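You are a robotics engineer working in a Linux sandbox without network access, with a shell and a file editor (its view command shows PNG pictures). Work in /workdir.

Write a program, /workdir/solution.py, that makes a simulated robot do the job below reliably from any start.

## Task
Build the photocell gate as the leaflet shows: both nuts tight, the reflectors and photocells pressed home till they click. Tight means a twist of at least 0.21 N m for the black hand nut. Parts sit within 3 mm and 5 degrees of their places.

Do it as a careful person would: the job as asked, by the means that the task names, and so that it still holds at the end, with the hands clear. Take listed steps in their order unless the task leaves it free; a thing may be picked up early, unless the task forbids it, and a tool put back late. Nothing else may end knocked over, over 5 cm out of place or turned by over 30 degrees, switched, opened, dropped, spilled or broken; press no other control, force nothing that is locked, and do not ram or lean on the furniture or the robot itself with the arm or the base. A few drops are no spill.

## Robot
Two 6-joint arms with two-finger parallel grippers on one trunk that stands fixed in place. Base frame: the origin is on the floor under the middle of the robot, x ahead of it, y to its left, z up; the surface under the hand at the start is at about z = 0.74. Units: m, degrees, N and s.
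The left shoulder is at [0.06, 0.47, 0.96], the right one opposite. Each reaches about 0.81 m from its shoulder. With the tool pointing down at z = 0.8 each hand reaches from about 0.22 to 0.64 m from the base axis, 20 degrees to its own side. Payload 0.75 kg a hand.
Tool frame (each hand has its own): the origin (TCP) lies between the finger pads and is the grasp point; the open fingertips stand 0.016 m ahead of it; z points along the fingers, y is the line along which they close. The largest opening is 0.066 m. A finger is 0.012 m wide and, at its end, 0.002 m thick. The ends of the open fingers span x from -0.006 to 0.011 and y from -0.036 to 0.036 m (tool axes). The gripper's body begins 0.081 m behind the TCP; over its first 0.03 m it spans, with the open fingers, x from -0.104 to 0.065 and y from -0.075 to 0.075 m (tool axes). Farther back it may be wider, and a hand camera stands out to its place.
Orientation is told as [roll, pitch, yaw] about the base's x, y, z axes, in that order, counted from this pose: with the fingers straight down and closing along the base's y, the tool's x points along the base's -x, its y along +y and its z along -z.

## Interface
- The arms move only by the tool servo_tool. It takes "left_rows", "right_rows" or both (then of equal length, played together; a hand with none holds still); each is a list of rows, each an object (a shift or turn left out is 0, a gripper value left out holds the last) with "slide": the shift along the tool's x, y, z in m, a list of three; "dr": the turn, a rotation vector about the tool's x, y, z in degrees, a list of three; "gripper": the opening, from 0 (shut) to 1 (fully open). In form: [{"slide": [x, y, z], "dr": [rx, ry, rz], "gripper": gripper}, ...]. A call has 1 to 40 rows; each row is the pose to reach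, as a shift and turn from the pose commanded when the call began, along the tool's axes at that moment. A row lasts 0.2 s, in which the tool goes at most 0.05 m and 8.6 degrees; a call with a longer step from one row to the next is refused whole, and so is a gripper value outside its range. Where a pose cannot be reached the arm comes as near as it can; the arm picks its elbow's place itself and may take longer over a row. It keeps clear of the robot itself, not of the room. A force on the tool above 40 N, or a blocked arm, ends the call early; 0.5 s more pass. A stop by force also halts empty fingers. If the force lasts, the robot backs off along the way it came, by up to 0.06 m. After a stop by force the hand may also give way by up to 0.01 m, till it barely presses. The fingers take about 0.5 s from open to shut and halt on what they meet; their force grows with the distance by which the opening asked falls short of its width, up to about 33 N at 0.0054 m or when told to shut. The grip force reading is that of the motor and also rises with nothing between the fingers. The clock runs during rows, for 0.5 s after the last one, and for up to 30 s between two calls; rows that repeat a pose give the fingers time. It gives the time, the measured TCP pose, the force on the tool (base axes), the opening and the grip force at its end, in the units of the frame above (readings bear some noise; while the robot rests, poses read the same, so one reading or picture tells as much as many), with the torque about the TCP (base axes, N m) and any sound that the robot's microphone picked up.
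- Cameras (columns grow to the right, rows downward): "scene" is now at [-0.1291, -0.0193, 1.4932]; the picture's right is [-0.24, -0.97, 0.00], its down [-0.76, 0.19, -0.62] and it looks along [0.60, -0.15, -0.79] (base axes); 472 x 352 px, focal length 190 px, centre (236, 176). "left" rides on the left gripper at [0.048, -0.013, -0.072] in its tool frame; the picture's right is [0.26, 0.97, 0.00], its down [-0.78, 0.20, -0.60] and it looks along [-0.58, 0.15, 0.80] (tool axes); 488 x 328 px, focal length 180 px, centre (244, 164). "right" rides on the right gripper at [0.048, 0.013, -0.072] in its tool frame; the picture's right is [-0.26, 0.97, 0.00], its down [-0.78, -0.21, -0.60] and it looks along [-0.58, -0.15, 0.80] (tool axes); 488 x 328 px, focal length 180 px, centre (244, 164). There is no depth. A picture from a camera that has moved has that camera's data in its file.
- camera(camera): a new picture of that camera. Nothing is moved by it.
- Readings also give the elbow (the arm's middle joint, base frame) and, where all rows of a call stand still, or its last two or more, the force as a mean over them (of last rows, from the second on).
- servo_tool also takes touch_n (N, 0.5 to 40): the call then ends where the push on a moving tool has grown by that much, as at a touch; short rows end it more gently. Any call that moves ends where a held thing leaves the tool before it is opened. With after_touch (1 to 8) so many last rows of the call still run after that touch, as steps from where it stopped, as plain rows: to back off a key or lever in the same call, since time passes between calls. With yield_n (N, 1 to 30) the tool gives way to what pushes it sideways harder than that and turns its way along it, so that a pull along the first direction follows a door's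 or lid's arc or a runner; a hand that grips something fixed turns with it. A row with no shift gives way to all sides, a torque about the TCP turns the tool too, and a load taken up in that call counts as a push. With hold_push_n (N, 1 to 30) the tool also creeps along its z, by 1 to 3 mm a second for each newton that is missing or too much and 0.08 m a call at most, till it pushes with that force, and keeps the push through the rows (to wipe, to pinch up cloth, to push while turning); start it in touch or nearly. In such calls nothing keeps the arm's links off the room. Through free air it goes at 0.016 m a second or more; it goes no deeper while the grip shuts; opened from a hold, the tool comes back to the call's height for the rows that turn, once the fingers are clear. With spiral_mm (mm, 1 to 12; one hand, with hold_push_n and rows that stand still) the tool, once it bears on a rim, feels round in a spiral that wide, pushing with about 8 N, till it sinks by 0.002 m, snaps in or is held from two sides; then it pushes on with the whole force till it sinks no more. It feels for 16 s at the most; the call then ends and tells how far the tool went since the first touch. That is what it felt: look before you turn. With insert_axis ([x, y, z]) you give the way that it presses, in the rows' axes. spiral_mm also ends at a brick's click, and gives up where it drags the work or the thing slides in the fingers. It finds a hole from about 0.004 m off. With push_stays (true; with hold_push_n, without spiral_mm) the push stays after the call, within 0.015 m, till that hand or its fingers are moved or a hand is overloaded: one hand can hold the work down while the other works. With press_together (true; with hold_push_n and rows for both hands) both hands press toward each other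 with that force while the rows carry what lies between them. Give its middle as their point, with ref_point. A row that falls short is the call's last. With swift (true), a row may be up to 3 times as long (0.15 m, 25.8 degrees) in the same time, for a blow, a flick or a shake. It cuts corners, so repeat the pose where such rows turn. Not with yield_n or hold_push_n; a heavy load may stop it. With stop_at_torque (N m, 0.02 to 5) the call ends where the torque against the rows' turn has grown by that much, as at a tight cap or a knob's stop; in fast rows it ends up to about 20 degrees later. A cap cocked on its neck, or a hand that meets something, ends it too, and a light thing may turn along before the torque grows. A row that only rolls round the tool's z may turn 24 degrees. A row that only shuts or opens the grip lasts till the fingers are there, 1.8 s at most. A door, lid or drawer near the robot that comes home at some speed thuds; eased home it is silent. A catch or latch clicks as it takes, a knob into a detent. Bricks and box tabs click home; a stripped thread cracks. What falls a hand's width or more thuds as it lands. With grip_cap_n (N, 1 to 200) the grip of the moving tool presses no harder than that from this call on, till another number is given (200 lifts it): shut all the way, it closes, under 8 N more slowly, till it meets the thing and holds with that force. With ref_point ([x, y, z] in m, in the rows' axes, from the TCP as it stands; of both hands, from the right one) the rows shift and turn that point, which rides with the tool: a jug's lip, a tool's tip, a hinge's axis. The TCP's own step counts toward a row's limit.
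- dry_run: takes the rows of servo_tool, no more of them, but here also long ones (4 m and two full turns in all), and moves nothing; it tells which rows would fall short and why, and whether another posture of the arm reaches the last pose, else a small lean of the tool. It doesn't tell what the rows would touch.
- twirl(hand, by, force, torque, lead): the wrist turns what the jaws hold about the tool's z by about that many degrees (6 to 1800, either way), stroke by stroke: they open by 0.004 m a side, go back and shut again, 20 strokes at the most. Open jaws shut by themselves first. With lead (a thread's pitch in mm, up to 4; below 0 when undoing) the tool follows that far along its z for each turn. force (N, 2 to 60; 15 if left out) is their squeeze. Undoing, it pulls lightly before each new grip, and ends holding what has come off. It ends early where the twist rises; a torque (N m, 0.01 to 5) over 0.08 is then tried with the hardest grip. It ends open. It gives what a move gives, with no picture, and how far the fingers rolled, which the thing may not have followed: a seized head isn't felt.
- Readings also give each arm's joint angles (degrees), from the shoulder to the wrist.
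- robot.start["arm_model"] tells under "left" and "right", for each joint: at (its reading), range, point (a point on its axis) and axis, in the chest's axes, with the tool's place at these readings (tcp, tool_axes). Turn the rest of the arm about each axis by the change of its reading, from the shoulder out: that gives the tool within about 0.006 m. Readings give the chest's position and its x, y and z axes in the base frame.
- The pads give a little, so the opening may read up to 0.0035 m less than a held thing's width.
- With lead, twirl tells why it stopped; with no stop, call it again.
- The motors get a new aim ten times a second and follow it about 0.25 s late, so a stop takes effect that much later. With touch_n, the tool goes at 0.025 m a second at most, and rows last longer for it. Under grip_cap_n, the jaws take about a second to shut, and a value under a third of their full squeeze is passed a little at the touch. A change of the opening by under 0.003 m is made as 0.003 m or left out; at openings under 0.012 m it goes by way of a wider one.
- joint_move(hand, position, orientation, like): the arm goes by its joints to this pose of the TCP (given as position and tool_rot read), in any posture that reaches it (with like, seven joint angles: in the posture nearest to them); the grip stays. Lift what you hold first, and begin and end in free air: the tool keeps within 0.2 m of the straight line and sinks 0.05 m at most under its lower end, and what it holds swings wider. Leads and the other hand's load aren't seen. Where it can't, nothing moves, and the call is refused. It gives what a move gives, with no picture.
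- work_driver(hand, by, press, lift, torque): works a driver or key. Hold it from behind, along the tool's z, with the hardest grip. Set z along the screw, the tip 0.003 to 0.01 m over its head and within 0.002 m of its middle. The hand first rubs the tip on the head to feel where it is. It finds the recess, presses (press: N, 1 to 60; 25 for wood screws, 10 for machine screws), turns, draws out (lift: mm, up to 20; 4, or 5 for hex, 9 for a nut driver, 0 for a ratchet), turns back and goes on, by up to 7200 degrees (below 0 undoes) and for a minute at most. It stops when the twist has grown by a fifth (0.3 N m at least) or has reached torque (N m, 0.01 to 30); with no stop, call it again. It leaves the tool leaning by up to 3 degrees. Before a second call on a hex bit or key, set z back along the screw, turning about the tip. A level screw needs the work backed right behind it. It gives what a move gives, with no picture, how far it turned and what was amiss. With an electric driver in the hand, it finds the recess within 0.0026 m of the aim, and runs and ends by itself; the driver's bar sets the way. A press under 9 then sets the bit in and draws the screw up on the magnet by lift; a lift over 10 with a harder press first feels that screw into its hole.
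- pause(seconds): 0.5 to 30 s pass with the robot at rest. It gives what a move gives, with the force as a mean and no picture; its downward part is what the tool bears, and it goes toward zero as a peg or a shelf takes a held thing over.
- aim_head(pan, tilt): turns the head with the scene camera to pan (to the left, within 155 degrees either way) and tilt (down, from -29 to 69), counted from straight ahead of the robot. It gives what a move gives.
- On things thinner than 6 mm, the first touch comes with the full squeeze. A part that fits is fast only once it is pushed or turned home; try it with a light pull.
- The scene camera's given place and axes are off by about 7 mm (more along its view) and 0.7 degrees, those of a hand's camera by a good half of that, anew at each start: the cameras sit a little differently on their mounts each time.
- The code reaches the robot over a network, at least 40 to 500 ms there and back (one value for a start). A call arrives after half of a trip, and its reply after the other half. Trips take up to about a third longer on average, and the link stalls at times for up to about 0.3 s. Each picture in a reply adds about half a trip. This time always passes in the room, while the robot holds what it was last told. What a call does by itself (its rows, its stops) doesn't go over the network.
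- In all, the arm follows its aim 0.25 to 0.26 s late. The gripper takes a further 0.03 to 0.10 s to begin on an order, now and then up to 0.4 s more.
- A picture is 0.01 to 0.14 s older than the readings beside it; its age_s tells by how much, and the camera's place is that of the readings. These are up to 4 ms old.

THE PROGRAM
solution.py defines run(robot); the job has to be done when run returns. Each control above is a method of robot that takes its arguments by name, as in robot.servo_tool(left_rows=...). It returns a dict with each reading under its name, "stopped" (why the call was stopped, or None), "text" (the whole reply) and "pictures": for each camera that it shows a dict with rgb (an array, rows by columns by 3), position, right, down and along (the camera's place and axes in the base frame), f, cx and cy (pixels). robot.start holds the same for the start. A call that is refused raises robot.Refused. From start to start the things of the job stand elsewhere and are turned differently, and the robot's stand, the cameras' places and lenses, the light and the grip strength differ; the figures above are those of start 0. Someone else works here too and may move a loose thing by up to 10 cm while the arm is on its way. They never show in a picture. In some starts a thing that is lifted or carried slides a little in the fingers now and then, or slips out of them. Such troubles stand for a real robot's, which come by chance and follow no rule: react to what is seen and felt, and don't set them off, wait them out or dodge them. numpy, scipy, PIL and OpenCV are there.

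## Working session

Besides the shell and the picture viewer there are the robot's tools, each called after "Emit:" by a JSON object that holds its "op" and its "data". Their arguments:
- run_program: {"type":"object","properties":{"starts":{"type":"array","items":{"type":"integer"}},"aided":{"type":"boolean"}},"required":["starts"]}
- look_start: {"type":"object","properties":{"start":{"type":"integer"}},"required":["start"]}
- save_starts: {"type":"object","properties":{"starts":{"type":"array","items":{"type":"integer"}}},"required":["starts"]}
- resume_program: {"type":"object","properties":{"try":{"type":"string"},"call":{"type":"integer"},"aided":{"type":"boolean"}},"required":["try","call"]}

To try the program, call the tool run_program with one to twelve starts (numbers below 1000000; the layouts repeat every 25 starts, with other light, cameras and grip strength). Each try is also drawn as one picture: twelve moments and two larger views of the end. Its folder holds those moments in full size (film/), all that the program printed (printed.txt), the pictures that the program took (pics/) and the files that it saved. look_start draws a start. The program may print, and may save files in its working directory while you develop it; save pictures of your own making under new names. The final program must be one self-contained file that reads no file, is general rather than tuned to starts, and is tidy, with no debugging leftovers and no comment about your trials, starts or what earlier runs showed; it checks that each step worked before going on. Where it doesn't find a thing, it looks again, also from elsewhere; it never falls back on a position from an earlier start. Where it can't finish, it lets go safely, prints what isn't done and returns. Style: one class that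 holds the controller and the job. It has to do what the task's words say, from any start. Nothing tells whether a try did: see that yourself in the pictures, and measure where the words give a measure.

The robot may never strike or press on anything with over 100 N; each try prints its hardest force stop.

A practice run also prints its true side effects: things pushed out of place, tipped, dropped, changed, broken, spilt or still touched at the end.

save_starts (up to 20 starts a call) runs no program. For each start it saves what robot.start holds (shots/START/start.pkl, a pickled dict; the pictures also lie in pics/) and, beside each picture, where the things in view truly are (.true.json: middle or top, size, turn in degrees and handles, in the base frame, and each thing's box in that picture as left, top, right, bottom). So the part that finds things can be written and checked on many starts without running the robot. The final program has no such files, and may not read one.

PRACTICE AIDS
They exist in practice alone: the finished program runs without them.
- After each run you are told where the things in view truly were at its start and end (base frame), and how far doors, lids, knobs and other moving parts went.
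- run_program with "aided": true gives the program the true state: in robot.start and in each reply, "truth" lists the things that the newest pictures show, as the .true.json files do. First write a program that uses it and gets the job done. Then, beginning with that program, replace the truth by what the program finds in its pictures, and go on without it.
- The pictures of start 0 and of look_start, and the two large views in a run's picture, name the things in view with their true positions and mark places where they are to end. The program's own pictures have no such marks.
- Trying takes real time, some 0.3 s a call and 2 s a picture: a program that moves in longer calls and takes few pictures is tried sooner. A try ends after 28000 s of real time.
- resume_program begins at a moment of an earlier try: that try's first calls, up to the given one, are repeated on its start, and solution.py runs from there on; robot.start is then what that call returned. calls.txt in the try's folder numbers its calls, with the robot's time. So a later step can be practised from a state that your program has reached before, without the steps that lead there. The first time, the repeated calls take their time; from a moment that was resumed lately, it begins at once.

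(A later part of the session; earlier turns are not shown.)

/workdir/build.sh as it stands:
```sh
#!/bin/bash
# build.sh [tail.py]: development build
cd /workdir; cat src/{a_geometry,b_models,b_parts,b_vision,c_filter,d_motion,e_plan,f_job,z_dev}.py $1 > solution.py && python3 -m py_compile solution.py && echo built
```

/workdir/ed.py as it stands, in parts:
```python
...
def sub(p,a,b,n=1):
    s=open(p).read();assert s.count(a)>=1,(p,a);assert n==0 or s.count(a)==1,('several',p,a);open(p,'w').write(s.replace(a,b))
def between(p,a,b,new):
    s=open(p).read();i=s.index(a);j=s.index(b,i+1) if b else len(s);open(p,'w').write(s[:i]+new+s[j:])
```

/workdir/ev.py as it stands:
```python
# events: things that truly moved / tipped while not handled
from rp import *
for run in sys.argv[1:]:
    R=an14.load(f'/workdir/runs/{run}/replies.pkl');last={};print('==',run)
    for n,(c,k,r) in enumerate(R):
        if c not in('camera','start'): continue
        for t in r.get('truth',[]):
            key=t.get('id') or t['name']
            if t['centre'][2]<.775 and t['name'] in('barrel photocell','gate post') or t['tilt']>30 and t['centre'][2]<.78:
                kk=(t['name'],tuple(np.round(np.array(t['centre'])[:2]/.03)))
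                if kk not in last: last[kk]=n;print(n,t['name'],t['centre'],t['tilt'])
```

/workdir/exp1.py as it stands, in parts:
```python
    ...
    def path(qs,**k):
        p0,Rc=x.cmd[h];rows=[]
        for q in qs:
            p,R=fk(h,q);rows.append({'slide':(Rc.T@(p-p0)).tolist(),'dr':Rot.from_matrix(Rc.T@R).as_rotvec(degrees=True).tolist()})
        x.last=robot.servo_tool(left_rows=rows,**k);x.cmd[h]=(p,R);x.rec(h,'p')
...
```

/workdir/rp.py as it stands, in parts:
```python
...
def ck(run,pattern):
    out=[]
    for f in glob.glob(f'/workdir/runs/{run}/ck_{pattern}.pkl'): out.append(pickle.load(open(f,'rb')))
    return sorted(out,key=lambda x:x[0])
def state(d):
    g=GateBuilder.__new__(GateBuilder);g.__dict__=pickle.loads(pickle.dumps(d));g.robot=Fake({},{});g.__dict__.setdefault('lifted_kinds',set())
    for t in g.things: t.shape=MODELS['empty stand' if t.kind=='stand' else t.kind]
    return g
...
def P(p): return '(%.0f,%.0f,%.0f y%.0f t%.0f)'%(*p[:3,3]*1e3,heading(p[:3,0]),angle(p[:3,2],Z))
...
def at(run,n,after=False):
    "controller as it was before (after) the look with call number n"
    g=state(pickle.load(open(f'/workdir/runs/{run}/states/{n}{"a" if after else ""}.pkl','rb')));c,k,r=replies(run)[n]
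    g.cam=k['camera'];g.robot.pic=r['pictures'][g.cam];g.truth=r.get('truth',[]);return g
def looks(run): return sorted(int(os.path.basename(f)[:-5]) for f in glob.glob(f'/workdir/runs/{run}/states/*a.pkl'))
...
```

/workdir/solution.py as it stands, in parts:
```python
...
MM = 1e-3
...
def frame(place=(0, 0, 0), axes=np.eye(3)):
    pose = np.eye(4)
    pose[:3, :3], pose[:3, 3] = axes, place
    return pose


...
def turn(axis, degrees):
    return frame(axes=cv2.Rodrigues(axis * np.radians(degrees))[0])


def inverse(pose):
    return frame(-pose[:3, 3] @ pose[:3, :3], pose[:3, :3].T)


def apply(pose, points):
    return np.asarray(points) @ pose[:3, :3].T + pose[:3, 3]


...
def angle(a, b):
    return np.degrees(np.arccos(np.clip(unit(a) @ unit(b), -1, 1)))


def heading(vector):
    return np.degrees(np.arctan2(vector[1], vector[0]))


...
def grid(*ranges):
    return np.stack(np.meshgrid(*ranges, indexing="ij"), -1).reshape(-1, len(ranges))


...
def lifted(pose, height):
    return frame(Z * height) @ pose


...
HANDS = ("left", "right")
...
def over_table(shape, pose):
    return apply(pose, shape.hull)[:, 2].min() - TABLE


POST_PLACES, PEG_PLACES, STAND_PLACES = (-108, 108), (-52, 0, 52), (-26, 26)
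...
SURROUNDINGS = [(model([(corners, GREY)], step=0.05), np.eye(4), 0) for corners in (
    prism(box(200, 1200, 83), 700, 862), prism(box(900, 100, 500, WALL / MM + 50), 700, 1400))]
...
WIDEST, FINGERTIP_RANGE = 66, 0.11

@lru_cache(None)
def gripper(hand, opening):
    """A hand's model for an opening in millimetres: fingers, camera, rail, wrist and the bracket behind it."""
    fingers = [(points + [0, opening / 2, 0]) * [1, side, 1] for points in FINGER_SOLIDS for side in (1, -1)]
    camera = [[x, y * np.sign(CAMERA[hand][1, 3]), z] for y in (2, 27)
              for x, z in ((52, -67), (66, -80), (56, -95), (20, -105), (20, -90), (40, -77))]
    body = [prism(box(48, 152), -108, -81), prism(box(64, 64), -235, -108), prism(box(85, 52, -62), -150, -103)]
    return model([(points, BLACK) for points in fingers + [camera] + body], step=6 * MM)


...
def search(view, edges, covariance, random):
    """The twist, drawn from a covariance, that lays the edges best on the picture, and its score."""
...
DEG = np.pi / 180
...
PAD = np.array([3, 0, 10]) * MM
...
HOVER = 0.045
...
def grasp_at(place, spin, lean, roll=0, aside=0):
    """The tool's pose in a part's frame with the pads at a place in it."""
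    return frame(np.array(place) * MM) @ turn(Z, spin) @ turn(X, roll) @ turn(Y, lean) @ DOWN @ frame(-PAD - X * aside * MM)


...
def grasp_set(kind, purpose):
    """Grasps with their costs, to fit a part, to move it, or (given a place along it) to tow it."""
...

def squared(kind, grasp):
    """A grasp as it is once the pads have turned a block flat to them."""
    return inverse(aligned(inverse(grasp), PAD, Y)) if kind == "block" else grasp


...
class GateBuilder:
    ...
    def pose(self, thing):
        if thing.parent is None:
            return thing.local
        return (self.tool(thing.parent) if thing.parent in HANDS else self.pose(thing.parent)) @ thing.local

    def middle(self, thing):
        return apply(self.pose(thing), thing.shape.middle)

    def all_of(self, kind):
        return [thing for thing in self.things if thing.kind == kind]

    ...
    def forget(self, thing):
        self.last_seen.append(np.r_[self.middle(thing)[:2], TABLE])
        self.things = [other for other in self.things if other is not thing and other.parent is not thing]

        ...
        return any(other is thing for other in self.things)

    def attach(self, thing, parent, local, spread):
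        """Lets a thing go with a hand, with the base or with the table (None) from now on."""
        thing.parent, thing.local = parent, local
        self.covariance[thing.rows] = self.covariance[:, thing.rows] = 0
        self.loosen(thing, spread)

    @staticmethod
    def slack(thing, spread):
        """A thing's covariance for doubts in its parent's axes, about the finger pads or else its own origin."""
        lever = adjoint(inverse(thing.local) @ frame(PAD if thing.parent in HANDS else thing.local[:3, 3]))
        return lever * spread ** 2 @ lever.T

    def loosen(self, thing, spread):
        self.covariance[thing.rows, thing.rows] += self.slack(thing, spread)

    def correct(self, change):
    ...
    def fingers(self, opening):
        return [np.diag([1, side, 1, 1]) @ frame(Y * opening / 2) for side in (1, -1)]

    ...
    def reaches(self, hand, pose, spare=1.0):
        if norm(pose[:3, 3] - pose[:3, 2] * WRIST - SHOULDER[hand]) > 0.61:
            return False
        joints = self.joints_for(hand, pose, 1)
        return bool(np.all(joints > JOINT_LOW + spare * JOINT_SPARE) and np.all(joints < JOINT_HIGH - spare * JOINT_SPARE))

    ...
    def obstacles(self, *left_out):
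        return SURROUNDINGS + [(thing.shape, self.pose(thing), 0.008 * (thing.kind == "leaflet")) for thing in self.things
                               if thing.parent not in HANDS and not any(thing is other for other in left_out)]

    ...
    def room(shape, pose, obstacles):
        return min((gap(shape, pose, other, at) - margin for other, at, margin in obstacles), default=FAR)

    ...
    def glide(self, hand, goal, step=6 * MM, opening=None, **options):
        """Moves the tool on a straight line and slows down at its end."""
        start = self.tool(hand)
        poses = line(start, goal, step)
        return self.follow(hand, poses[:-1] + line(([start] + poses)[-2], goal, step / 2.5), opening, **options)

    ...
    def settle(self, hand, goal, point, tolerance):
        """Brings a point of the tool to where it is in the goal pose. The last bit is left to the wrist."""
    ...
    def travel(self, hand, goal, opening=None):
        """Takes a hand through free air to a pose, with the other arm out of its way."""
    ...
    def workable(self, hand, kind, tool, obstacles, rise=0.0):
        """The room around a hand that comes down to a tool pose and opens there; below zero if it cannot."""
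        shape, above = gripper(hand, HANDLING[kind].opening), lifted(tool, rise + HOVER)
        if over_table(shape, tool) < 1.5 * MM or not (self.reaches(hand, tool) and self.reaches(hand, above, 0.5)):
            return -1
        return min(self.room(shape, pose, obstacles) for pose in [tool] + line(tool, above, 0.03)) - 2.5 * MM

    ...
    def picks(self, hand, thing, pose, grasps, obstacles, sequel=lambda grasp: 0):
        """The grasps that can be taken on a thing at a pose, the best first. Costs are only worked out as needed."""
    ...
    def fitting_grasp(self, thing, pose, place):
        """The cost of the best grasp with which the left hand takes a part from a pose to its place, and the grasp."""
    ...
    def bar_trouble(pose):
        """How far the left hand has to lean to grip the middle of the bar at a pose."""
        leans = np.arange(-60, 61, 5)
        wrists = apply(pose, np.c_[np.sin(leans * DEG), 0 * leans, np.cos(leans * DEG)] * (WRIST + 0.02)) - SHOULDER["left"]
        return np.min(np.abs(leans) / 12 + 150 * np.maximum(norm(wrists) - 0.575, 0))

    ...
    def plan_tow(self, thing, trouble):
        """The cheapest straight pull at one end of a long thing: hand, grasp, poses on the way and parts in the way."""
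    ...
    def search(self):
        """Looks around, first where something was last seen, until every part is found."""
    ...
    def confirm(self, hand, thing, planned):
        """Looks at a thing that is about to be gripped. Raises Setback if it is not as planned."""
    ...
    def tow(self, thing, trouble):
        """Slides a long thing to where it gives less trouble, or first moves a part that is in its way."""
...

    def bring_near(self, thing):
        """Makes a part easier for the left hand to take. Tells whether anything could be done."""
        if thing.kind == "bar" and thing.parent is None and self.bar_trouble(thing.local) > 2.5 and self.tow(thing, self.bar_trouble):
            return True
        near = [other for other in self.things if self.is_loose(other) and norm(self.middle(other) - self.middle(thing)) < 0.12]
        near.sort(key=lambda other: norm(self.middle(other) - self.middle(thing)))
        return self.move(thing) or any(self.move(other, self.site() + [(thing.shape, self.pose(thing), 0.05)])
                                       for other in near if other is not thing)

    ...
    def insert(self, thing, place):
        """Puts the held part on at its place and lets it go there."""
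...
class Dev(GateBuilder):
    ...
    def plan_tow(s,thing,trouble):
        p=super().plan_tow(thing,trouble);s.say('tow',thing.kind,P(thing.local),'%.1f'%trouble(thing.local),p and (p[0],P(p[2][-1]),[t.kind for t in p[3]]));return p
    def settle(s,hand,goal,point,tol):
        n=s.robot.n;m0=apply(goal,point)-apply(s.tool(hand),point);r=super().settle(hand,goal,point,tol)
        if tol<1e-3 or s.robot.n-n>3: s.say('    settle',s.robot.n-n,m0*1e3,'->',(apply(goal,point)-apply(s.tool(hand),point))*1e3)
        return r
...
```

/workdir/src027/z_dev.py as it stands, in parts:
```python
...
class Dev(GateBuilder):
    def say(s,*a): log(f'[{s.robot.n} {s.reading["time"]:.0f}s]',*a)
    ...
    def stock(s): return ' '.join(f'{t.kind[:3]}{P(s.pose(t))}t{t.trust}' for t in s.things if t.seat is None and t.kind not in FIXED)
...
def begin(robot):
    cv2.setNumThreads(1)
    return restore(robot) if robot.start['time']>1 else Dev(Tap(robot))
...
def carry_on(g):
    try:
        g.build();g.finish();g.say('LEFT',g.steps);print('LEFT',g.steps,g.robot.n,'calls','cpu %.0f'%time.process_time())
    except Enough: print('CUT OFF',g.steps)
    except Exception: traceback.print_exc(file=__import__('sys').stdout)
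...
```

View /workdir/runs/027_start66/film.png

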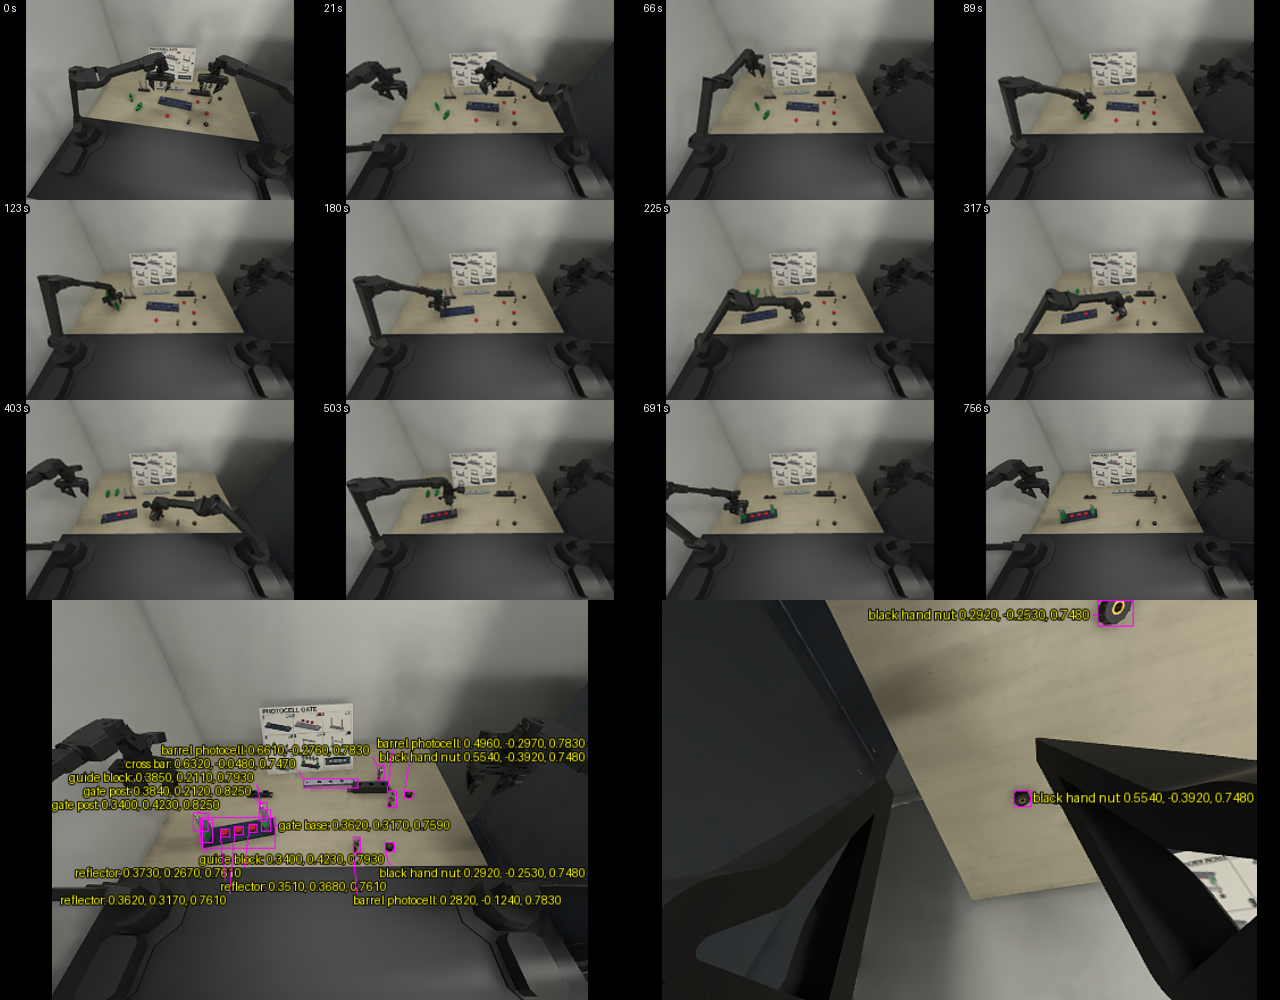

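```bash
cd /workdir; cat rp.py; cat > /tmp/a.py <<'E'
import sys;sys.path.insert(0,'/workdir')
from rp import *
import solution as S
from solution import *
g=at('027_start66',320,True)
for t in g.things: print(t.kind,P(g.pose(t)),t.trust)
bar=g.all_of('bar')[0];start=g.pose(bar)
obst=g.obstacles(bar)
for hand in HANDS:
  for end in POST_PLACES+(-52,52):
    S.POST_PLACES=(-108,108,-52,52)
    gs=grasp_set('bar',end)
    r=list(islice(g.picks(hand,bar,start,gs,obst),3))
    print(hand,end,apply(start,X*end*MM),[(round(c,1),round(angle((start@x)[:3,2],-Z))) for c,x in r])
    r=list(islice(g.picks(hand,bar,start,gs,SURROUNDINGS),3))
    print('   free',[(round(c,1),round(angle((start@x)[:3,2],-Z))) for c,x in r])
E
export OMP_NUM_THREADS=1 OPENBLAS_NUM_THREADS=1; python3 /tmp/a.py
```

```text
# helpers to replay logged runs from checkpoints
from off import *
import glob,an14
def ck(run,pattern):
    out=[]
    for f in glob.glob(f'/workdir/runs/{run}/ck_{pattern}.pkl'): out.append(pickle.load(open(f,'rb')))
    return sorted(out,key=lambda x:x[0])
def state(d):
    g=GateBuilder.__new__(GateBuilder);g.__dict__=pickle.loads(pickle.dumps(d));g.robot=Fake({},{});g.__dict__.setdefault('lifted_kinds',set())
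    for t in g.things: t.shape=MODELS['empty stand' if t.kind=='stand' else t.kind]
    return g
def replies(run): return an14.load(f'/workdir/runs/{run}/replies.pkl')
def P(p): return '(%.0f,%.0f,%.0f y%.0f t%.0f)'%(*p[:3,3]*1e3,heading(p[:3,0]),angle(p[:3,2],Z))
import functools
replies=functools.lru_cache(8)(replies)
def at(run,n,after=False):
    "controller as it was before (after) the look with call number n"
    g=state(pickle.load(open(f'/workdir/runs/{run}/states/{n}{"a" if after else ""}.pkl','rb')));c,k,r=replies(run)[n]
    g.cam=k['camera'];g.robot.pic=r['pictures'][g.cam];g.truth=r.get('truth',[]);return g
def looks(run): return sorted(int(os.path.basename(f)[:-5]) for f in glob.glob(f'/workdir/runs/{run}/states/*a.pkl'))
def rectify(g,t,v,z0=-5,z1=90,w=16,s=10):
    pose=g.placed(v)[[x is t for x in g.things].index(True)];eye=inverse(pose)[:3,3];side=unit(np.cross(Z,eye))
    zz,uu=np.meshgrid(np.arange(z0,z1,1/s),np.arange(-w,w,1/s));pts=apply(pose,(zz[...,None]*Z+uu[...,None]*side)*MM)
    im=cv2.remap(g.robot.pic['rgb'][...,::-1],project(v,pts).astype(np.float32),None,cv2.INTER_CUBIC)
    im=(255*(im/255.)**.7).astype(np.uint8)
    for z in range(0,z1,5): im[:14 if z%10==0 else 7,int((z-z0)*s)]=(0,0,255)
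    for u in range(-15,16,5): im[min(int((u+w)*s),len(im)-1),::6]=(255,0,0)
    return imTraceback (most recent call last):
  File "/tmp/a.py", line 5, in <module>
    g=at('027_start66',320,True)
  File "/workdir/rp.py", line 18, in at
    g=state(pickle.load(open(f'/workdir/runs/{run}/states/{n}{"a" if after else ""}.pkl','rb')));c,k,r=replies(run)[n]
                        ~~~~^^^^^^^^^^^^^^^^^^^^^^^^^^^^^^^^^^^^^^^^^^^^^^^^^^^^^^^^^^^^^^^^^^
FileNotFoundError: [Errno 2] No such file or directory: '/workdir/runs/027_start66/states/320a.pkl'
```

```bash
cd /workdir; ls runs/027_start66/states | sort -n | tail -3; sed -i "s/at('027_start66',320,True)/at('027_start66',looks('027_start66')[-1],True)/" /tmp/a.py; export OMP_NUM_THREADS=1 OPENBLAS_NUM_THREADS=1; python3 /tmp/a.py
```

```text
316a.pkl
319.pkl
319a.pkl
leaflet (684,45,741 y-85 t0) 1
base (346,320,741 y102 t0) 3
stand (545,273,740 y90 t0) 3
post (369,214,755 y102 t0) 3
post (324,426,754 y102 t0) 3
rack (570,-223,740 y90 t0) 3
bar (618,-46,740 y93 t0) 1
block (324,425,779 y-168 t0) 3
block (369,215,779 y-168 t0) 3
reflector (346,320,755 y102 t0) 3
reflector (357,269,754 y103 t0) 3
reflector (335,371,755 y102 t0) 3
nut (278,-251,740 y0 t0) 2
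nut (540,-390,740 y-0 t0) 3
photocell (482,-295,740 y2 t0) 3
photocell (647,-275,740 y1 t0) 3
photocell (268,-123,740 y-0 t0) 2
left -108 [ 0.6 -0.2  0.7] []
   free []
left 108 [0.6 0.1 0.7] []
   free []
left -52 [ 0.6 -0.1  0.7] []
   free []
left 52 [0.6 0.  0.7] []
   free []
right -108 [ 0.6 -0.2  0.7] []
   free [(np.float64(5.3), 20), (np.float64(5.5), 24), (np.float64(5.9), 28)]
right 108 [0.6 0.1 0.7] []
   free []
right -52 [ 0.6 -0.1  0.7] []
   free []
right 52 [0.6 0.  0.7] []
   free []
```

```bash
cd /workdir; cat > /tmp/a.py <<'E'
import sys;sys.path.insert(0,'/workdir')
from rp import *
import solution as S
from solution import *
np.set_printoptions(precision=1,suppress=True)
g=at('027_start66',looks('027_start66')[-1],True)
bar=g.all_of('bar')[0];start=g.pose(bar)
obst=g.obstacles(bar)
print(g.errors['left'][:6]/DEG)
for hand,end in (('left',108),('left',118),('right',0),('right',-52)):
 for skew in (0,15,30,45):
  for roll in (0,7,14):
   ok=[]
   for spin in (0,180):
    for lean in range(-60,61,5):
     for s in (1,-1):
      for r in (1,-1):
        tool=start@grasp_at((end,0,13 if roll<10 else 15.8),spin+s*skew,lean,r*roll)
        if g.reaches(hand,tool): ok.append((spin+s*skew,lean,r*roll,round(over_table(gripper(hand,56),tool)*1e3,1),g.reaches(hand,lifted(tool,HOVER),.5),round(g.workable(hand,'bar',tool,obst)*1e3)))
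   print(hand,end,skew,roll,sorted(set(ok))[:7])
E
export OMP_NUM_THREADS=1 OPENBLAS_NUM_THREADS=1; python3 /tmp/a.py | sed 's/np.float64//g' | cut -c1-250
```

```text
[-0.1 -0.3 -0.  -0.2  0.1  0.3]
left 108 0 0 []
left 108 0 7 []
left 108 0 14 []
left 108 15 0 []
left 108 15 7 [(15, 40, -7, (2.2), True, 19), (15, 45, -7, (2.3), True, 9), (15, 50, -7, (0.1), True, -1000), (15, 55, -7, (-13.3), True, -1000), (15, 60, -7, (-26.6), True, -1000), (195, -60, 7, (0.2), True, -1000), (195, -55, 7, (1.2), True, 23)]
left 108 15 14 [(15, 30, -14, (1.7), True, 30), (15, 35, -14, (1.6), True, 29), (15, 40, -14, (1.7), True, 20), (15, 45, -14, (1.8), True, 9), (15, 50, -14, (0.0), True, -1000), (15, 55, -14, (-13.1), True, -1000), (15, 60, -14, (-26.1), True, -1000)
left 108 30 0 [(30, 35, 0, (5.6), True, 27), (30, 40, 0, (5.7), True, 16), (30, 45, 0, (5.8), True, 10), (30, 50, 0, (3.2), True, 2), (30, 55, 0, (-10.3), True, -1000), (30, 60, 0, (-23.7), True, -1000), (210, -60, 0, (3.4), True, 28)]
left 108 30 7 [(30, 35, -7, (2.2), True, 28), (30, 40, -7, (2.2), True, 19), (30, 40, 7, (2.2), True, 13), (30, 45, -7, (2.3), True, 11), (30, 45, 7, (2.3), True, 7), (30, 50, -7, (0.1), True, -1000), (30, 50, 7, (0.1), True, -1000)]
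left 108 30 14 [(30, 30, -14, (1.7), True, 30), (30, 35, -14, (1.6), True, 30), (30, 40, -14, (1.7), True, 25), (30, 45, -14, (1.8), True, 16), (30, 50, 14, (0.0), True, -1000), (30, 55, -14, (-13.1), True, -1000), (30, 55, 14, (-13.1), True, -1000)]
left 108 45 0 [(45, 45, 0, (5.7), True, 21), (225, -45, 0, (4.5), True, 30), (225, -40, 0, (4.5), True, 30), (225, -35, 0, (4.5), True, 29)]
left 108 45 7 [(45, 40, 7, (2.2), True, 26), (45, 45, 7, (2.3), True, 20), (45, 50, 7, (0.1), True, -1000), (45, 55, 7, (-13.3), True, -1000), (225, -50, -7, (1.1), True, 28), (225, -45, -7, (1.0), True, 30), (225, -45, 7, (1.0), True, 30)]
left 108 45 14 [(45, 40, 14, (1.7), True, 25), (45, 45, 14, (1.7), True, 19), (45, 50, 14, (0.0), True, -1000), (45, 55, 14, (-13.1), True, -1000), (225, -55, -14, (0.7), True, 29), (225, -50, -14, (0.6), True, 29), (225, -45, -14, (0.5), True, 30)]
left 118 0 0 []
left 118 0 7 []
left 118 0 14 [(180, -40, 14, (0.5), True, 26)]
left 118 15 0 [(15, 50, 0, (3.2), True, -4), (15, 55, 0, (-10.3), True, -1000), (15, 60, 0, (-23.7), True, -1000), (195, -60, 0, (3.4), True, 19), (195, -55, 0, (4.7), True, 19), (195, -50, 0, (4.5), True, 19)]
left 118 15 7 [(15, 35, -7, (2.1), True, 24), (15, 40, -7, (2.2), True, 14), (15, 45, -7, (2.3), True, 5), (15, 50, -7, (0.1), True, -1000), (15, 55, -7, (-13.3), True, -1000), (15, 60, -7, (-26.6), True, -1000), (195, -60, 7, (0.2), True, -1000)]
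left 118 15 14 [(15, 30, -14, (1.7), True, 30), (15, 35, -14, (1.6), True, 24), (15, 40, -14, (1.7), True, 15), (15, 45, -14, (1.8), True, 6), (15, 50, -14, (0.0), True, -1000), (15, 55, -14, (-13.1), True, -1000), (15, 60, -14, (-26.1), True, -1000)
left 118 30 0 [(30, 35, 0, (5.6), True, 26), (30, 40, 0, (5.7), True, 16), (30, 45, 0, (5.7), True, 7), (30, 50, 0, (3.2), True, -3), (30, 55, 0, (-10.3), True, -1000), (30, 60, 0, (-23.7), True, -1000), (210, -60, 0, (3.4), True, 28)]
left 118 30 7 [(30, 30, -7, (2.2), True, 27), (30, 35, -7, (2.2), True, 28), (30, 40, -7, (2.2), True, 18), (30, 40, 7, (2.2), True, 14), (30, 45, -7, (2.3), True, 9), (30, 45, 7, (2.3), True, 4), (30, 50, -7, (0.1), True, -1000)]
left 118 30 14 [(30, 30, -14, (1.7), True, 30), (30, 35, -14, (1.6), True, 30), (30, 40, -14, (1.7), True, 22), (30, 45, -14, (1.8), True, 13), (30, 45, 14, (1.7), True, 4), (30, 50, 14, (0.0), True, -1000), (30, 55, -14, (-13.1), True, -1000)]
left 118 45 0 [(45, 45, 0, (5.7), True, 17), (225, -45, 0, (4.5), True, 29), (225, -40, 0, (4.5), True, 28), (225, -35, 0, (4.5), True, 29), (225, -30, 0, (4.7), True, 30)]
left 118 45 7 [(45, 40, 7, (2.2), True, 20), (45, 45, 7, (2.3), True, 16), (45, 50, 7, (0.1), True, -1000), (45, 55, 7, (-13.3), True, -1000), (225, -55, -7, (1.2), True, 30), (225, -50, -7, (1.1), True, 29), (225, -45, -7, (1.0), True, 29)]
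left 118 45 14 [(45, 35, 14, (1.6), True, 25), (45, 40, 14, (1.7), True, 20), (45, 45, 14, (1.7), True, 16), (45, 50, 14, (0.0), True, -1000), (45, 55, 14, (-13.1), True, -1000), (225, -55, -14, (0.7), True, 30), (225, -50, -14, (0.6), True, 30)]
right 0 0 0 []
right 0 0 7 []
right 0 0 14 []
right 0 15 0 []
right 0 15 7 []
right 0 15 14 [(165, 45, 14, (1.8), True, -18), (165, 50, 14, (0.3), True, -1000)]
right 0 30 0 [(-30, -60, 0, (3.6), True, -9), (-30, -55, 0, (4.7), True, -8), (-30, -50, 0, (4.6), True, -5), (150, 45, 0, (5.8), True, -20), (150, 50, 0, (3.5), True, -25), (150, 55, 0, (-10.1), True, -1000), (150, 60, 0, (-23.4), True, -1000)]
right 0 30 7 [(-30, -60, -7, (0.4), True, -1000), (-30, -55, -7, (1.3), True, -7), (-30, -50, -7, (1.1), True, -5), (-30, -45, -7, (1.1), True, 0), (150, 40, 7, (2.3), True, -12), (150, 45, 7, (2.3), True, -20), (150, 50, 7, (0.4), True, -1000)]
right 0 30 14 [(-30, -60, -14, (0.2), True, -1000), (-30, -55, -14, (0.8), True, -6), (-30, -50, -14, (0.6), True, -3), (-30, -45, -14, (0.6), True, 0), (-30, -40, -14, (0.6), True, 4), (-30, -35, -14, (0.7), True, 8), (150, 35, 14, (1.7), True, 3)]
right 0 45 0 [(-45, -60, 0, (3.6), True, -3), (-45, -55, 0, (4.7), True, 5), (-45, -50, 0, (4.6), True, 11), (-45, -45, 0, (4.5), True, 13), (-45, -40, 0, (4.5), True, 16), (135, 40, 0, (5.7), True, 3), (135, 45, 0, (5.8), True, -1)]
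right 0 45 7 [(-45, -60, 7, (1.5), True, -7), (-45, -55, 7, (1.3), True, 1), (-45, -50, -7, (1.1), True, 10), (-45, -50, 7, (1.2), True, 9), (-45, -45, -7, (1.1), True, 15), (-45, -45, 7, (1.1), True, 10), (-45, -40, -7, (1.1), True, 18)]
right 0 45 14 [(-45, -60, 14, (1.0), True, -9), (-45, -55, 14, (0.8), True, -1), (-45, -50, 14, (0.7), True, 7), (-45, -45, -14, (0.6), True, 17), (-45, -45, 14, (0.6), True, 7), (-45, -40, -14, (0.6), True, 20), (-45, -35, -14, (0.7), True, 21)]
right -52 0 0 []
right -52 0 7 []
right -52 0 14 []
right -52 15 0 []
right -52 15 7 [(-15, -55, -7, (1.3), True, -20), (-15, -50, -7, (1.2), True, -20), (-15, -45, -7, (1.1), True, -17), (-15, -40, -7, (1.1), True, -8), (165, 35, 7, (2.3), True, -5), (165, 40, 7, (2.3), True, -17), (165, 45, 7, (2.4), True, -21)]
right -52 15 14 [(-15, -60, -14, (0.2), True, -1000), (-15, -55, -14, (0.8), True, -20), (-15, -50, -14, (0.7), True, -20), (-15, -45, -14, (0.6), True, -17), (-15, -40, -14, (0.6), True, -9), (-15, -35, -14, (0.7), True, -3), (-15, -30, -14, (0.8), 
right -52 30 0 [(-30, -60, 0, (3.6), True, -19), (-30, -55, 0, (4.8), True, -19), (-30, -50, 0, (4.6), True, -19), (-30, -45, 0, (4.6), True, -13), (-30, -40, 0, (4.6), True, -5), (-30, -35, 0, (4.7), True, 2), (150, 35, 0, (5.7), True, -1)]
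right -52 30 7 [(-30, -60, -7, (0.4), True, -1000), (-30, -60, 7, (1.5), True, -18), (-30, -55, -7, (1.3), True, -18), (-30, -55, 7, (1.3), True, -20), (-30, -50, -7, (1.2), True, -19), (-30, -50, 7, (1.2), True, -20), (-30, -45, -7, (1.1), True, -14
right -52 30 14 [(-30, -60, -14, (0.2), True, -1000), (-30, -60, 14, (1.0), True, -18), (-30, -55, -14, (0.8), True, -19), (-30, -55, 14, (0.8), True, -20), (-30, -50, -14, (0.7), True, -19), (-30, -50, 14, (0.7), True, -20), (-30, -45, -14, (0.6), T
right -52 45 0 [(-45, -55, 0, (4.8), True, -8), (-45, -50, 0, (4.6), True, -9), (-45, -45, 0, (4.6), True, -10), (-45, -40, 0, (4.6), True, -5), (-45, -35, 0, (4.7), True, 3), (-45, -30, 0, (4.8), True, 9), (135, 30, 0, (5.8), True, 11)]
right -52 45 7 [(-45, -60, 7, (1.5), True, -8), (-45, -55, -7, (1.3), True, -8), (-45, -55, 7, (1.3), True, -9), (-45, -50, 7, (1.2), True, -11), (-45, -45, -7, (1.1), True, -8), (-45, -45, 7, (1.1), True, -11), (-45, -40, -7, (1.1), True, -5)]
right -52 45 14 [(-45, -60, 14, (1.0), True, -10), (-45, -55, 14, (0.8), True, -10), (-45, -50, 14, (0.7), True, -11), (-45, -45, 14, (0.7), True, -10), (-45, -40, -14, (0.6), True, -4), (-45, -40, 14, (0.7), True, -2), (-45, -35, -14, (0.7), True, 2
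```

```bash
cd /workdir; cat ed.py; cat > /tmp/e.py <<'E'
import sys;sys.path.insert(0,'/workdir')
from ed import *
sub(F,'''def squared(kind, grasp):''','''@lru_cache(None)
def straddles():
    """Poses with their costs in which the open fingers stand askew on both sides of the bar."""
    options = grid(range(-108, 109, 54), (0, 180), (-32, -16, 0, 16, 32), range(-55, 1, 5))
    return Record(costs=np.abs(options[:, 0]) / 108 + np.abs(options[:, 2]) / 16,
                  poses=np.array([grasp_at((place, 0, 11.5), spin + skew, lean) for place, spin, skew, lean in options]))


def squared(kind, grasp):''')
sub(PL,'''    @staticmethod
    def is_loose(thing):''','''    def plan_rake(self, bar):
        """The hand and the two poses between which its open fingers best draw the bar toward the robot."""
        start, obstacles, best = bar.local, self.obstacles(bar), (np.inf, None)
        pull = frame(-0.06 * start[:3, 1] * np.sign(start[0, 1]))
        for hand in HANDS:
            for cost, grasp in islice(self.picks(hand, bar, start, straddles(), obstacles), 40):
                # The bar swings about a point on the other side of its middle.
                place = apply(grasp, PAD)[0]
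                pivot = apply(start, -X * 0.009 / (place or MM))
                swing = heading(apply(pull @ start, X * place) - pivot) - heading(apply(start, X * place) - pivot)
                end = frame(pivot) @ turn(Z, swing) @ frame(-pivot) @ start
                if (cost < best[0] and self.workable(hand, "bar", pull @ start @ grasp, obstacles) > 3 * MM
                        and self.room(bar.shape, end, obstacles) > -3 * MM):
                    best = (cost, (hand, start @ grasp, pull @ start @ grasp))
        return best[1]

    @staticmethod
    def is_loose(thing):''')
sub(J,'''    def bring_near(self, thing):
        """Makes a part easier for the left hand to take. Tells whether anything could be done."""
        if thing.kind == "bar" and thing.parent is None and self.bar_trouble(thing.local) > 2.5 and self.tow(thing, self.bar_trouble):
            return True
''','''    def rake(self, bar):
        """Draws a bar that no hand can grip nearer, with open fingers. Tells whether there was a way to."""
        plan, planned = self.plan_rake(bar), bar.local
        if not plan:
            return False
        hand, start, end = plan
        self.travel(hand, lifted(start, HOVER), WIDEST)
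        self.confirm(hand, bar, planned)
        change = bar.local @ inverse(planned)
        self.glide(hand, lifted(change @ start, 0.015))
        self.settle(hand, lifted(change @ start, 0.015), PAD, 2 * MM)
        for pose in (start, end, lifted(end, HOVER)):
            self.glide(hand, change @ pose)
        self.forget(bar)
        self.search()
        return True

    def bring_near(self, thing):
        """Makes a part easier for the left hand to take. Tells whether anything could be done."""
        far_bar = thing.kind == "bar" and thing.parent is None and self.bar_trouble(thing.local) > 2.5
        if far_bar and (self.tow(thing, self.bar_trouble) or self.rake(thing)):
            return True
''')
E
python3 /tmp/e.py; ./build.sh; cat > /tmp/a.py <<'E'
import sys,time;sys.path.insert(0,'/workdir')
from rp import *
import solution as S
from solution import *
np.set_printoptions(precision=1,suppress=True)
rng=np.random.default_rng(int(sys.argv[1]))
g=at('027_start66',looks('027_start66')[-1],True)
bar=g.all_of('bar')[0]
p=g.plan_rake(bar);print(p and (p[0],P(p[1]),P(p[2])))
for run in sys.argv[2:]:
  c=ck(run,'bar0_*')
  if not c: continue
  g=state(c[0][1]);bar=g.all_of('bar')[0];p0=bar.local.copy()
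  for k in range(8):
    while True:
        a=rng.uniform(0,6.28);d=rng.uniform(.06,.1);bar.local=frame(p0[:3,3]+[d*np.cos(a),d*np.sin(a),0])@turn(Z,rng.uniform(-10,10))@frame(-p0[:3,3])@p0
        if g.room(bar.shape,bar.local,g.obstacles(bar))>.004: break
    t=time.time()
    if g.fitting_grasp(bar,bar.local,0): r='fit'
    elif g.plan_tow(bar,g.bar_trouble): r='tow'
    elif g.plan_rake(bar): r='rake'
    else: r='NONE'
    print(run,P(bar.local),'%.1f'%g.bar_trouble(bar.local),r,'%.1fs'%(time.time()-t),flush=True)
E
export OMP_NUM_THREADS=1 OPENBLAS_NUM_THREADS=1; (timeout 500 python3 /tmp/a.py 1 027_start{50,53,59,61} > /tmp/o1 &  timeout 500 python3 /tmp/a.py 2 027_start{63,66,67,69} > /tmp/o2; wait); cat /tmp/o1 /tmp/o2
```

```text
A='src/a_geometry.py';M='src/b_models.py';PA='src/b_parts.py';V='src/b_vision.py';F='src/c_filter.py';D='src/d_motion.py';PL='src/e_plan.py';J='src/f_job.py';ZD='src/z_dev.py'
def sub(p,a,b,n=1):
    s=open(p).read();assert s.count(a)>=1,(p,a);assert n==0 or s.count(a)==1,('several',p,a);open(p,'w').write(s.replace(a,b))
def between(p,a,b,new):
    s=open(p).read();i=s.index(a);j=s.index(b,i+1) if b else len(s);open(p,'w').write(s[:i]+new+s[j:])
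built
('left', '(610,65,761 y125 t145)', '(550,62,761 y125 t145)')
027_start50 (506,45,740 y69 t0) 3.6 fit 0.0s
027_start50 (541,71,740 y74 t0) 4.5 tow 1.0s
027_start50 (624,119,740 y81 t0) 10.5 tow 1.3s
027_start50 (589,130,740 y86 t0) 3.5 rake 1.2s
027_start50 (593,117,740 y86 t0) 4.8 rake 1.2s
027_start50 (540,45,740 y79 t0) 4.6 tow 1.1s
027_start50 (545,13,740 y83 t0) 6.0 tow 1.6s
027_start50 (524,47,740 y81 t0) 2.5 fit 0.0s
027_start53 (634,133,740 y105 t0) 3.5 NONE 1.4s
027_start53 (618,141,740 y93 t0) 4.6 NONE 1.1s
027_start53 (654,114,740 y95 t0) 10.0 tow 1.4s
027_start53 (539,91,740 y98 t0) 1.2 fit 0.0s
027_start53 (620,-34,740 y107 t0) 10.0 tow 1.0s
027_start53 (625,-31,740 y91 t0) 16.1 rake 1.8s
027_start53 (644,120,740 y93 t0) 9.1 tow 1.0s
027_start53 (546,109,740 y101 t0) 1.1 fit 0.0s
027_start59 (526,22,740 y103 t0) 2.1 fit 0.0s
027_start59 (632,117,740 y87 t0) 9.9 tow 1.5s
027_start59 (510,32,740 y103 t0) 1.7 fit 0.0s
027_start59 (529,9,740 y89 t0) 3.3 tow 0.4s
027_start59 (537,-18,740 y85 t0) 6.7 tow 1.8s
027_start59 (507,88,740 y87 t0) 0.5 fit 0.0s
027_start59 (602,125,740 y93 t0) 3.3 fit 0.0s
027_start59 (529,-12,740 y85 t0) 5.3 tow 1.3s
027_start61 (548,-11,740 y76 t0) 11.1 tow 3.1s
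027_start61 (652,76,740 y92 t0) 13.0 tow 1.6s
027_start61 (531,-11,740 y79 t0) 7.5 tow 3.1s
027_start61 (592,4,740 y76 t0) 15.7 tow 9.7s
027_start61 (513,67,740 y84 t0) 1.2 fit 0.0s
027_start61 (661,92,740 y83 t0) 16.4 rake 2.0s
027_start61 (539,18,740 y80 t0) 6.0 tow 1.1s
027_start61 (672,38,740 y84 t0) 20.8 NONE 2.2s
('left', '(610,65,761 y125 t145)', '(550,62,761 y125 t145)')
027_start63 (654,122,740 y94 t0) 9.9 tow 1.2s
027_start63 (607,134,740 y85 t0) 6.1 rake 1.1s
027_start63 (538,7,740 y83 t0) 5.7 tow 2.6s
027_start63 (505,112,740 y88 t0) 0.0 fit 0.0s
027_start63 (518,3,740 y93 t0) 2.6 fit 0.0s
027_start63 (488,70,740 y95 t0) 0.4 fit 0.0s
027_start63 (561,16,740 y82 t0) 8.4 tow 4.8s
027_start63 (612,167,740 y93 t0) 2.9 fit 0.0s
027_start66 (653,-30,740 y92 t0) 19.6 NONE 1.9s
027_start66 (520,31,740 y101 t0) 1.8 fit 0.0s
027_start66 (515,76,740 y96 t0) 0.8 fit 0.0s
027_start66 (642,-31,740 y98 t0) 15.8 rake 2.9s
027_start66 (511,65,740 y101 t0) 0.9 fit 0.0s
027_start66 (635,99,740 y96 t0) 7.7 tow 2.2s
027_start66 (603,-44,740 y96 t0) 12.5 tow 2.0s
027_start66 (505,35,740 y88 t0) 1.7 fit 0.0s
027_start67 (714,44,740 y95 t0) 21.6 rake 2.2s
027_start67 (672,-18,740 y96 t0) 19.4 rake 1.8s
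027_start67 (719,30,740 y102 t0) 20.7 rake 2.0s
027_start67 (714,62,740 y102 t0) 17.9 rake 2.2s
027_start67 (583,30,740 y98 t0) 4.2 tow 1.6s
027_start67 (703,24,740 y99 t0) 19.7 rake 2.3s
027_start67 (558,4,740 y96 t0) 3.9 tow 1.0s
027_start67 (702,75,740 y108 t0) 13.5 tow 2.8s
027_start69 (658,49,740 y82 t0) 19.0 NONE 2.4s
027_start69 (515,30,740 y68 t0) 6.2 tow 2.6s
027_start69 (529,40,740 y66 t0) 7.6 tow 3.3s
027_start69 (617,129,740 y74 t0) 10.9 tow 2.3s
027_start69 (515,78,740 y77 t0) 1.4 fit 0.0s
027_start69 (563,-28,740 y69 t0) 16.8 tow 5.9s
027_start69 (640,124,740 y76 t0) 14.0 NONE 1.9s
027_start69 (562,-10,740 y82 t0) 10.1 tow 3.0s
```

```bash
cd /workdir; cat > /tmp/e.py <<'E'
import sys;sys.path.insert(0,'/workdir')
from ed import *
between(PL,'''    def plan_rake(self, bar):''','''    @staticmethod
    def is_loose''','''    def plan_rake(self, bar):
        """The hand and the two poses between which its open fingers best draw the bar toward the robot."""
        start, obstacles, best = bar.local, self.obstacles(bar), (np.inf, None)
        for hand in HANDS:
            for cost, grasp in islice(self.picks(hand, bar, start, straddles(), obstacles), 40):
                # The bar swings about a point on the other side of its middle.
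                place = round(apply(grasp, PAD)[0], 3) or MM
                hitch, pivot = apply(start, [X * place, -X * 0.009 / place])
                for more, length in enumerate((0.06, 0.035)):
                    pull = -length * start[:3, 1] * np.sign(start[0, 1])
                    end = frame(pivot) @ turn(Z, heading(hitch + pull - pivot) - heading(hitch - pivot)) @ frame(-pivot) @ start
                    if (cost + 3 * more < best[0] and self.workable(hand, "bar", frame(pull) @ start @ grasp, obstacles) > 0
                            and self.room(bar.shape, end, self.obstacles(bar, *self.all_of("leaflet"))) > -3 * MM):
                        best = (cost + 3 * more, (hand, start @ grasp, frame(pull) @ start @ grasp))
        return best[1]

''')
E
python3 /tmp/e.py; ./build.sh; sed -i "s/    else: r='NONE'/    elif g.plan_move(bar,g.site()): r='move'\n    else: r='NONE '+str([len(list(islice(g.picks(h,bar,bar.local,straddles(),o),5))) for h in HANDS for o in (g.obstacles(bar),SURROUNDINGS)])+' '.join(t.kind+P(t.local) for t in g.things if t.kind in FIXED)/" /tmp/a.py
export OMP_NUM_THREADS=1 OPENBLAS_NUM_THREADS=1; (timeout 500 python3 /tmp/a.py 1 027_start{50,53,59,61} > /tmp/o1 &  timeout 500 python3 /tmp/a.py 2 027_start{63,66,67,69} > /tmp/o2; wait); cat /tmp/o1 /tmp/o2 | grep -v " fit \| tow "
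```

```text
built
('left', '(610,65,761 y125 t145)', '(550,62,761 y125 t145)')
027_start50 (589,130,740 y86 t0) 3.5 rake 1.5s
027_start50 (593,117,740 y86 t0) 4.8 rake 1.5s
027_start53 (634,133,740 y105 t0) 3.5 rake 1.8s
027_start53 (618,141,740 y93 t0) 4.6 rake 1.4s
027_start53 (625,-31,740 y91 t0) 16.1 rake 2.2s
027_start61 (661,92,740 y83 t0) 16.4 rake 2.4s
027_start61 (672,38,740 y84 t0) 20.8 NONE [0, 0, 0, 0]leaflet(703,6,741 y-96 t0) stand(560,265,740 y90 t0) rack(584,-232,739 y90 t0) 2.8s
('left', '(610,65,761 y125 t145)', '(550,62,761 y125 t145)')
027_start63 (607,134,740 y85 t0) 6.1 rake 1.2s
027_start66 (653,-30,740 y92 t0) 19.6 NONE [0, 0, 0, 3]leaflet(684,45,741 y-85 t0) stand(545,273,740 y90 t0) rack(570,-223,740 y90 t0) 2.4s
027_start66 (642,-31,740 y98 t0) 15.8 rake 3.3s
027_start67 (714,44,740 y95 t0) 21.6 rake 2.5s
027_start67 (672,-18,740 y96 t0) 19.4 rake 2.1s
027_start67 (719,30,740 y102 t0) 20.7 rake 2.4s
027_start67 (714,62,740 y102 t0) 17.9 rake 2.6s
027_start67 (703,24,740 y99 t0) 19.7 rake 2.6s
027_start69 (658,49,740 y82 t0) 19.0 NONE [0, 0, 0, 4]leaflet(707,26,741 y-91 t0) stand(555,279,740 y90 t0) rack(584,-216,740 y90 t0) 2.9s
027_start69 (640,124,740 y76 t0) 14.0 NONE [0, 0, 0, 0]leaflet(707,26,741 y-91 t0) stand(555,279,740 y90 t0) rack(584,-216,740 y90 t0) 2.4s
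```

```bash
cd /workdir; for s in 49 50 53 55 59 60 61 63 67 69 71; do f=runs/027_start$s/log.txt; echo "== $s lined $(grep -c 'lined up' $f) feelF $(grep -c 'feel_in False' $f) pressF $(grep -c 'press_home False' $f) slid $(grep -c SLID $f) search $(grep -c '] search ' $f) tight $(grep -o 'TIGHT [0-9.-]*' $f | cut -c7- | tr '\n' ' ') rounds $(grep -c ' round ' $f)"; grep "SETBACK\|thud\|crack" $f | cut -c1-200; done; python3 ev.py 027 2>&1 | tail -30
```

```text
== 49 lined 17 feelF 4 pressF 0 slid 9 search 1 tight 0.39 0.38  rounds 16
SETBACK the photocell slipped out of the fingers
== 50 lined 14 feelF 1 pressF 0 slid 1 search 2 tight 0.40 0.40  rounds 16
SETBACK the base is not where it was
== 53 lined 21 feelF 8 pressF 0 slid 8 search 0 tight 0.35 0.45  rounds 16
== 55 lined 25 feelF 12 pressF 0 slid 8 search 0 tight 0.38 0.35  rounds 16
== 59 lined 13 feelF 0 pressF 0 slid 10 search 1 tight 0.38 0.36  rounds 17
SETBACK the reflector is not where it was
== 60 lined 13 feelF 0 pressF 0 slid 4 search 0 tight 0.35 0.38  rounds 16
== 61 lined 19 feelF 6 pressF 0 slid 9 search 0 tight 0.36 0.36  rounds 17
== 63 lined 15 feelF 2 pressF 0 slid 5 search 0 tight 0.39 0.36  rounds 16
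== 67 lined 16 feelF 3 pressF 0 slid 3 search 1 tight 0.42 0.37  rounds 17
SETBACK the fingers did not close well on the photocell
== 69 lined 13 feelF 0 pressF 0 slid 1 search 0 tight 0.39 0.36  rounds 16
== 71 lined 13 feelF 0 pressF 0 slid 3 search 0 tight 0.37 0.35  rounds 16
Traceback (most recent call last):
  File "/workdir/ev.py", line 4, in <module>
    R=an14.load(f'/workdir/runs/{run}/replies.pkl');last={};print('==',run)
  File "/workdir/an14.py", line 4, in load
    L=[];f=open(f,'rb')
           ~~~~^^^^^^^^
FileNotFoundError: [Errno 2] No such file or directory: '/workdir/runs/027/replies.pkl'
```

```bash
cd /workdir; python3 ev.py $(cd runs; ls -d 027_*) 2>&1 | cut -c1-200| tail -40; grep -v "settle" runs/027_start55/log.txt | cut -c1-220 | grep -B1 -A1 "feel_in False" | grep -v "^--" | head -60
```

```text
== 027_start49
== 027_start50
== 027_start53
== 027_start55
== 027_start59
== 027_start60
== 027_start61
== 027_start63
== 027_start66
== 027_start67
== 027_start69
== 027_start71
[338 590s]     bear 12 w 4 moved [-1.1  1.1 -0.4] foot [  2.2  -0.2 141.2] [-2.3, 2.1, 10.7]
[339 591s]   feel_in False sunk 14.8
[342 594s]   SLID bar [ 0.   0.  -0.7 -1.  -7.1  0.3] 1 0.87 0.96
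[625 1353s]   lined up [0. 0.] photocell est [-52.    1.2 187.8] z-axis [-0.3  0.3] yaw 14.6 fit 0.76 0.62 0.75 TRUE [-49.7   2.5 190. ] tilt 0 yaw -44
[627 1356s]   feel_in False sunk 1.4
[635 1366s]   lined up [0. 0.] photocell est [-52.5   0.9 189.8] z-axis [-0.4  0.1] yaw 14.9 fit 0.78 0.62 0.75 TRUE [-49.7   2.5 192. ] tilt 1 yaw -44
[637 1368s]   feel_in False sunk 1.7
[643 1376s]   lined up [1.1 0.5] photocell est [-51.9  -1.4 189.3] z-axis [-0.6  0. ] yaw 15.1 fit 0.77 0.58 0.76 TRUE [-49.6  -0.7 191. ] tilt 1 yaw -44
[645 1378s]   feel_in False sunk 1.7
[650 1384s]   lined up [-1.4  0.5] photocell est [-51.3   1.3 187.8] z-axis [ 0.1 -0.1] yaw 15.0 fit 0.84 0.59 0.72 TRUE [-48.1   0.9 192. ] tilt 2 yaw -44
[652 1387s]   feel_in False sunk 1.6
[658 1394s]   lined up [ 0.8 -1.5] photocell est [-53.2   0.6 187.6] z-axis [ 0.2 -0. ] yaw 15.0 fit 0.79 0.61 0.72 TRUE [-51.2   0.9 191. ] tilt 2 yaw -44
[750 1555s]   lined up [0. 0.] photocell est [ 52.7   0.9 189.6] z-axis [-0.3  0.2] yaw -14.8 fit 0.78 0.60 0.75 TRUE [ 53.7   3.6 192. ] tilt 1 yaw -34
[752 1558s]   feel_in False sunk 1.6
[757 1564s]   lined up [0. 0.] photocell est [ 51.9   0.8 186. ] z-axis [0.1 0.2] yaw -15.3 fit 0.81 0.63 0.76 TRUE [ 53.4   2.6 194. ] tilt 0 yaw -33
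[759 1567s]   feel_in False sunk 1.9
[766 1576s]   lined up [1.1 0.5] photocell est [ 52.9  -0.5 190.2] z-axis [0.5 0.3] yaw -14.9 fit 0.87 0.64 0.74 TRUE [ 52.8   0.7 194. ] tilt 1 yaw -32
[768 1579s]   feel_in False sunk 1.9
[773 1585s]   lined up [-1.4  0.5] photocell est [ 53.4   1.7 190.1] z-axis [-0.   0.5] yaw -14.9 fit 0.82 0.65 0.70 TRUE [ 54.4   5.5 192. ] tilt 1 yaw -32
[775 1588s]   feel_in False sunk 1.7
[783 1598s]   lined up [ 0.8 -1.5] photocell est [ 50.5  -0.3 190.6] z-axis [0.2 0.3] yaw -14.9 fit 0.83 0.64 0.69 TRUE [ 53.1   1.7 193. ] tilt 0 yaw -32
[785 1601s]   feel_in False sunk 2.2
[790 1607s]   lined up [0.5 1.8] photocell est [ 54.1  -1.1 188.9] z-axis [-0.6 -0.4] yaw -14.7 fit 0.86 0.63 0.68 TRUE [ 55.3   2.  192. ] tilt 1 yaw -31
[792 1609s]   feel_in False sunk -0.3
[795 1612s]   SLID photocell [ 0.8 -0.1  1.6 -0.6  1.2 -0.1] 1 0.84 0.65
[798 1616s]   lined up [-1.7 -1.1] photocell est [ 52.    2.8 190.6] z-axis [0.2 0.4] yaw -15.2 fit 0.86 0.63 0.72 TRUE [ 52.8   3.9 192. ] tilt 0 yaw -31
[800 1619s]   feel_in False sunk 1.0
[806 1627s]   lined up [ 2.2 -0.4] photocell est [ 50.9  -1.4 190.9] z-axis [-0.4 -0.4] yaw -15.0 fit 0.86 0.63 0.70 TRUE [ 51.9   1.  193. ] tilt 1 yaw -30
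```

```bash
cd /workdir; ls runs/027_start66/ck_bar*; cat > /tmp/tail.py <<'E'

_rake=Dev.rake
def rake(s,bar):
    s.say('rake',P(bar.local));r=_rake(s,bar);s.say('raked',r,s.stock());return r
Dev.rake=rake
def run(robot):
    g=begin(robot);g.survey=lambda:None;g.steps=g.steps[:1];carry_on(g)
E
./build.sh /tmp/tail.py
```

```text
runs/027_start66/ck_bar0_317.pkl
runs/027_start66/ck_bar0_320.pkl
runs/027_start66/ck_bar0_321.pkl
runs/027_start66/ck_bar0_322.pkl
runs/027_start66/ck_bar0_323.pkl
runs/027_start66/ck_bar0_324.pkl
runs/027_start66/ck_bar0_325.pkl
runs/027_start66/ck_bar0_326.pkl
runs/027_start66/ck_bar0_327.pkl
runs/027_start66/ck_bar0_328.pkl
runs/027_start66/ck_bar0_329.pkl
runs/027_start66/ck_bar0_330.pkl
built
```

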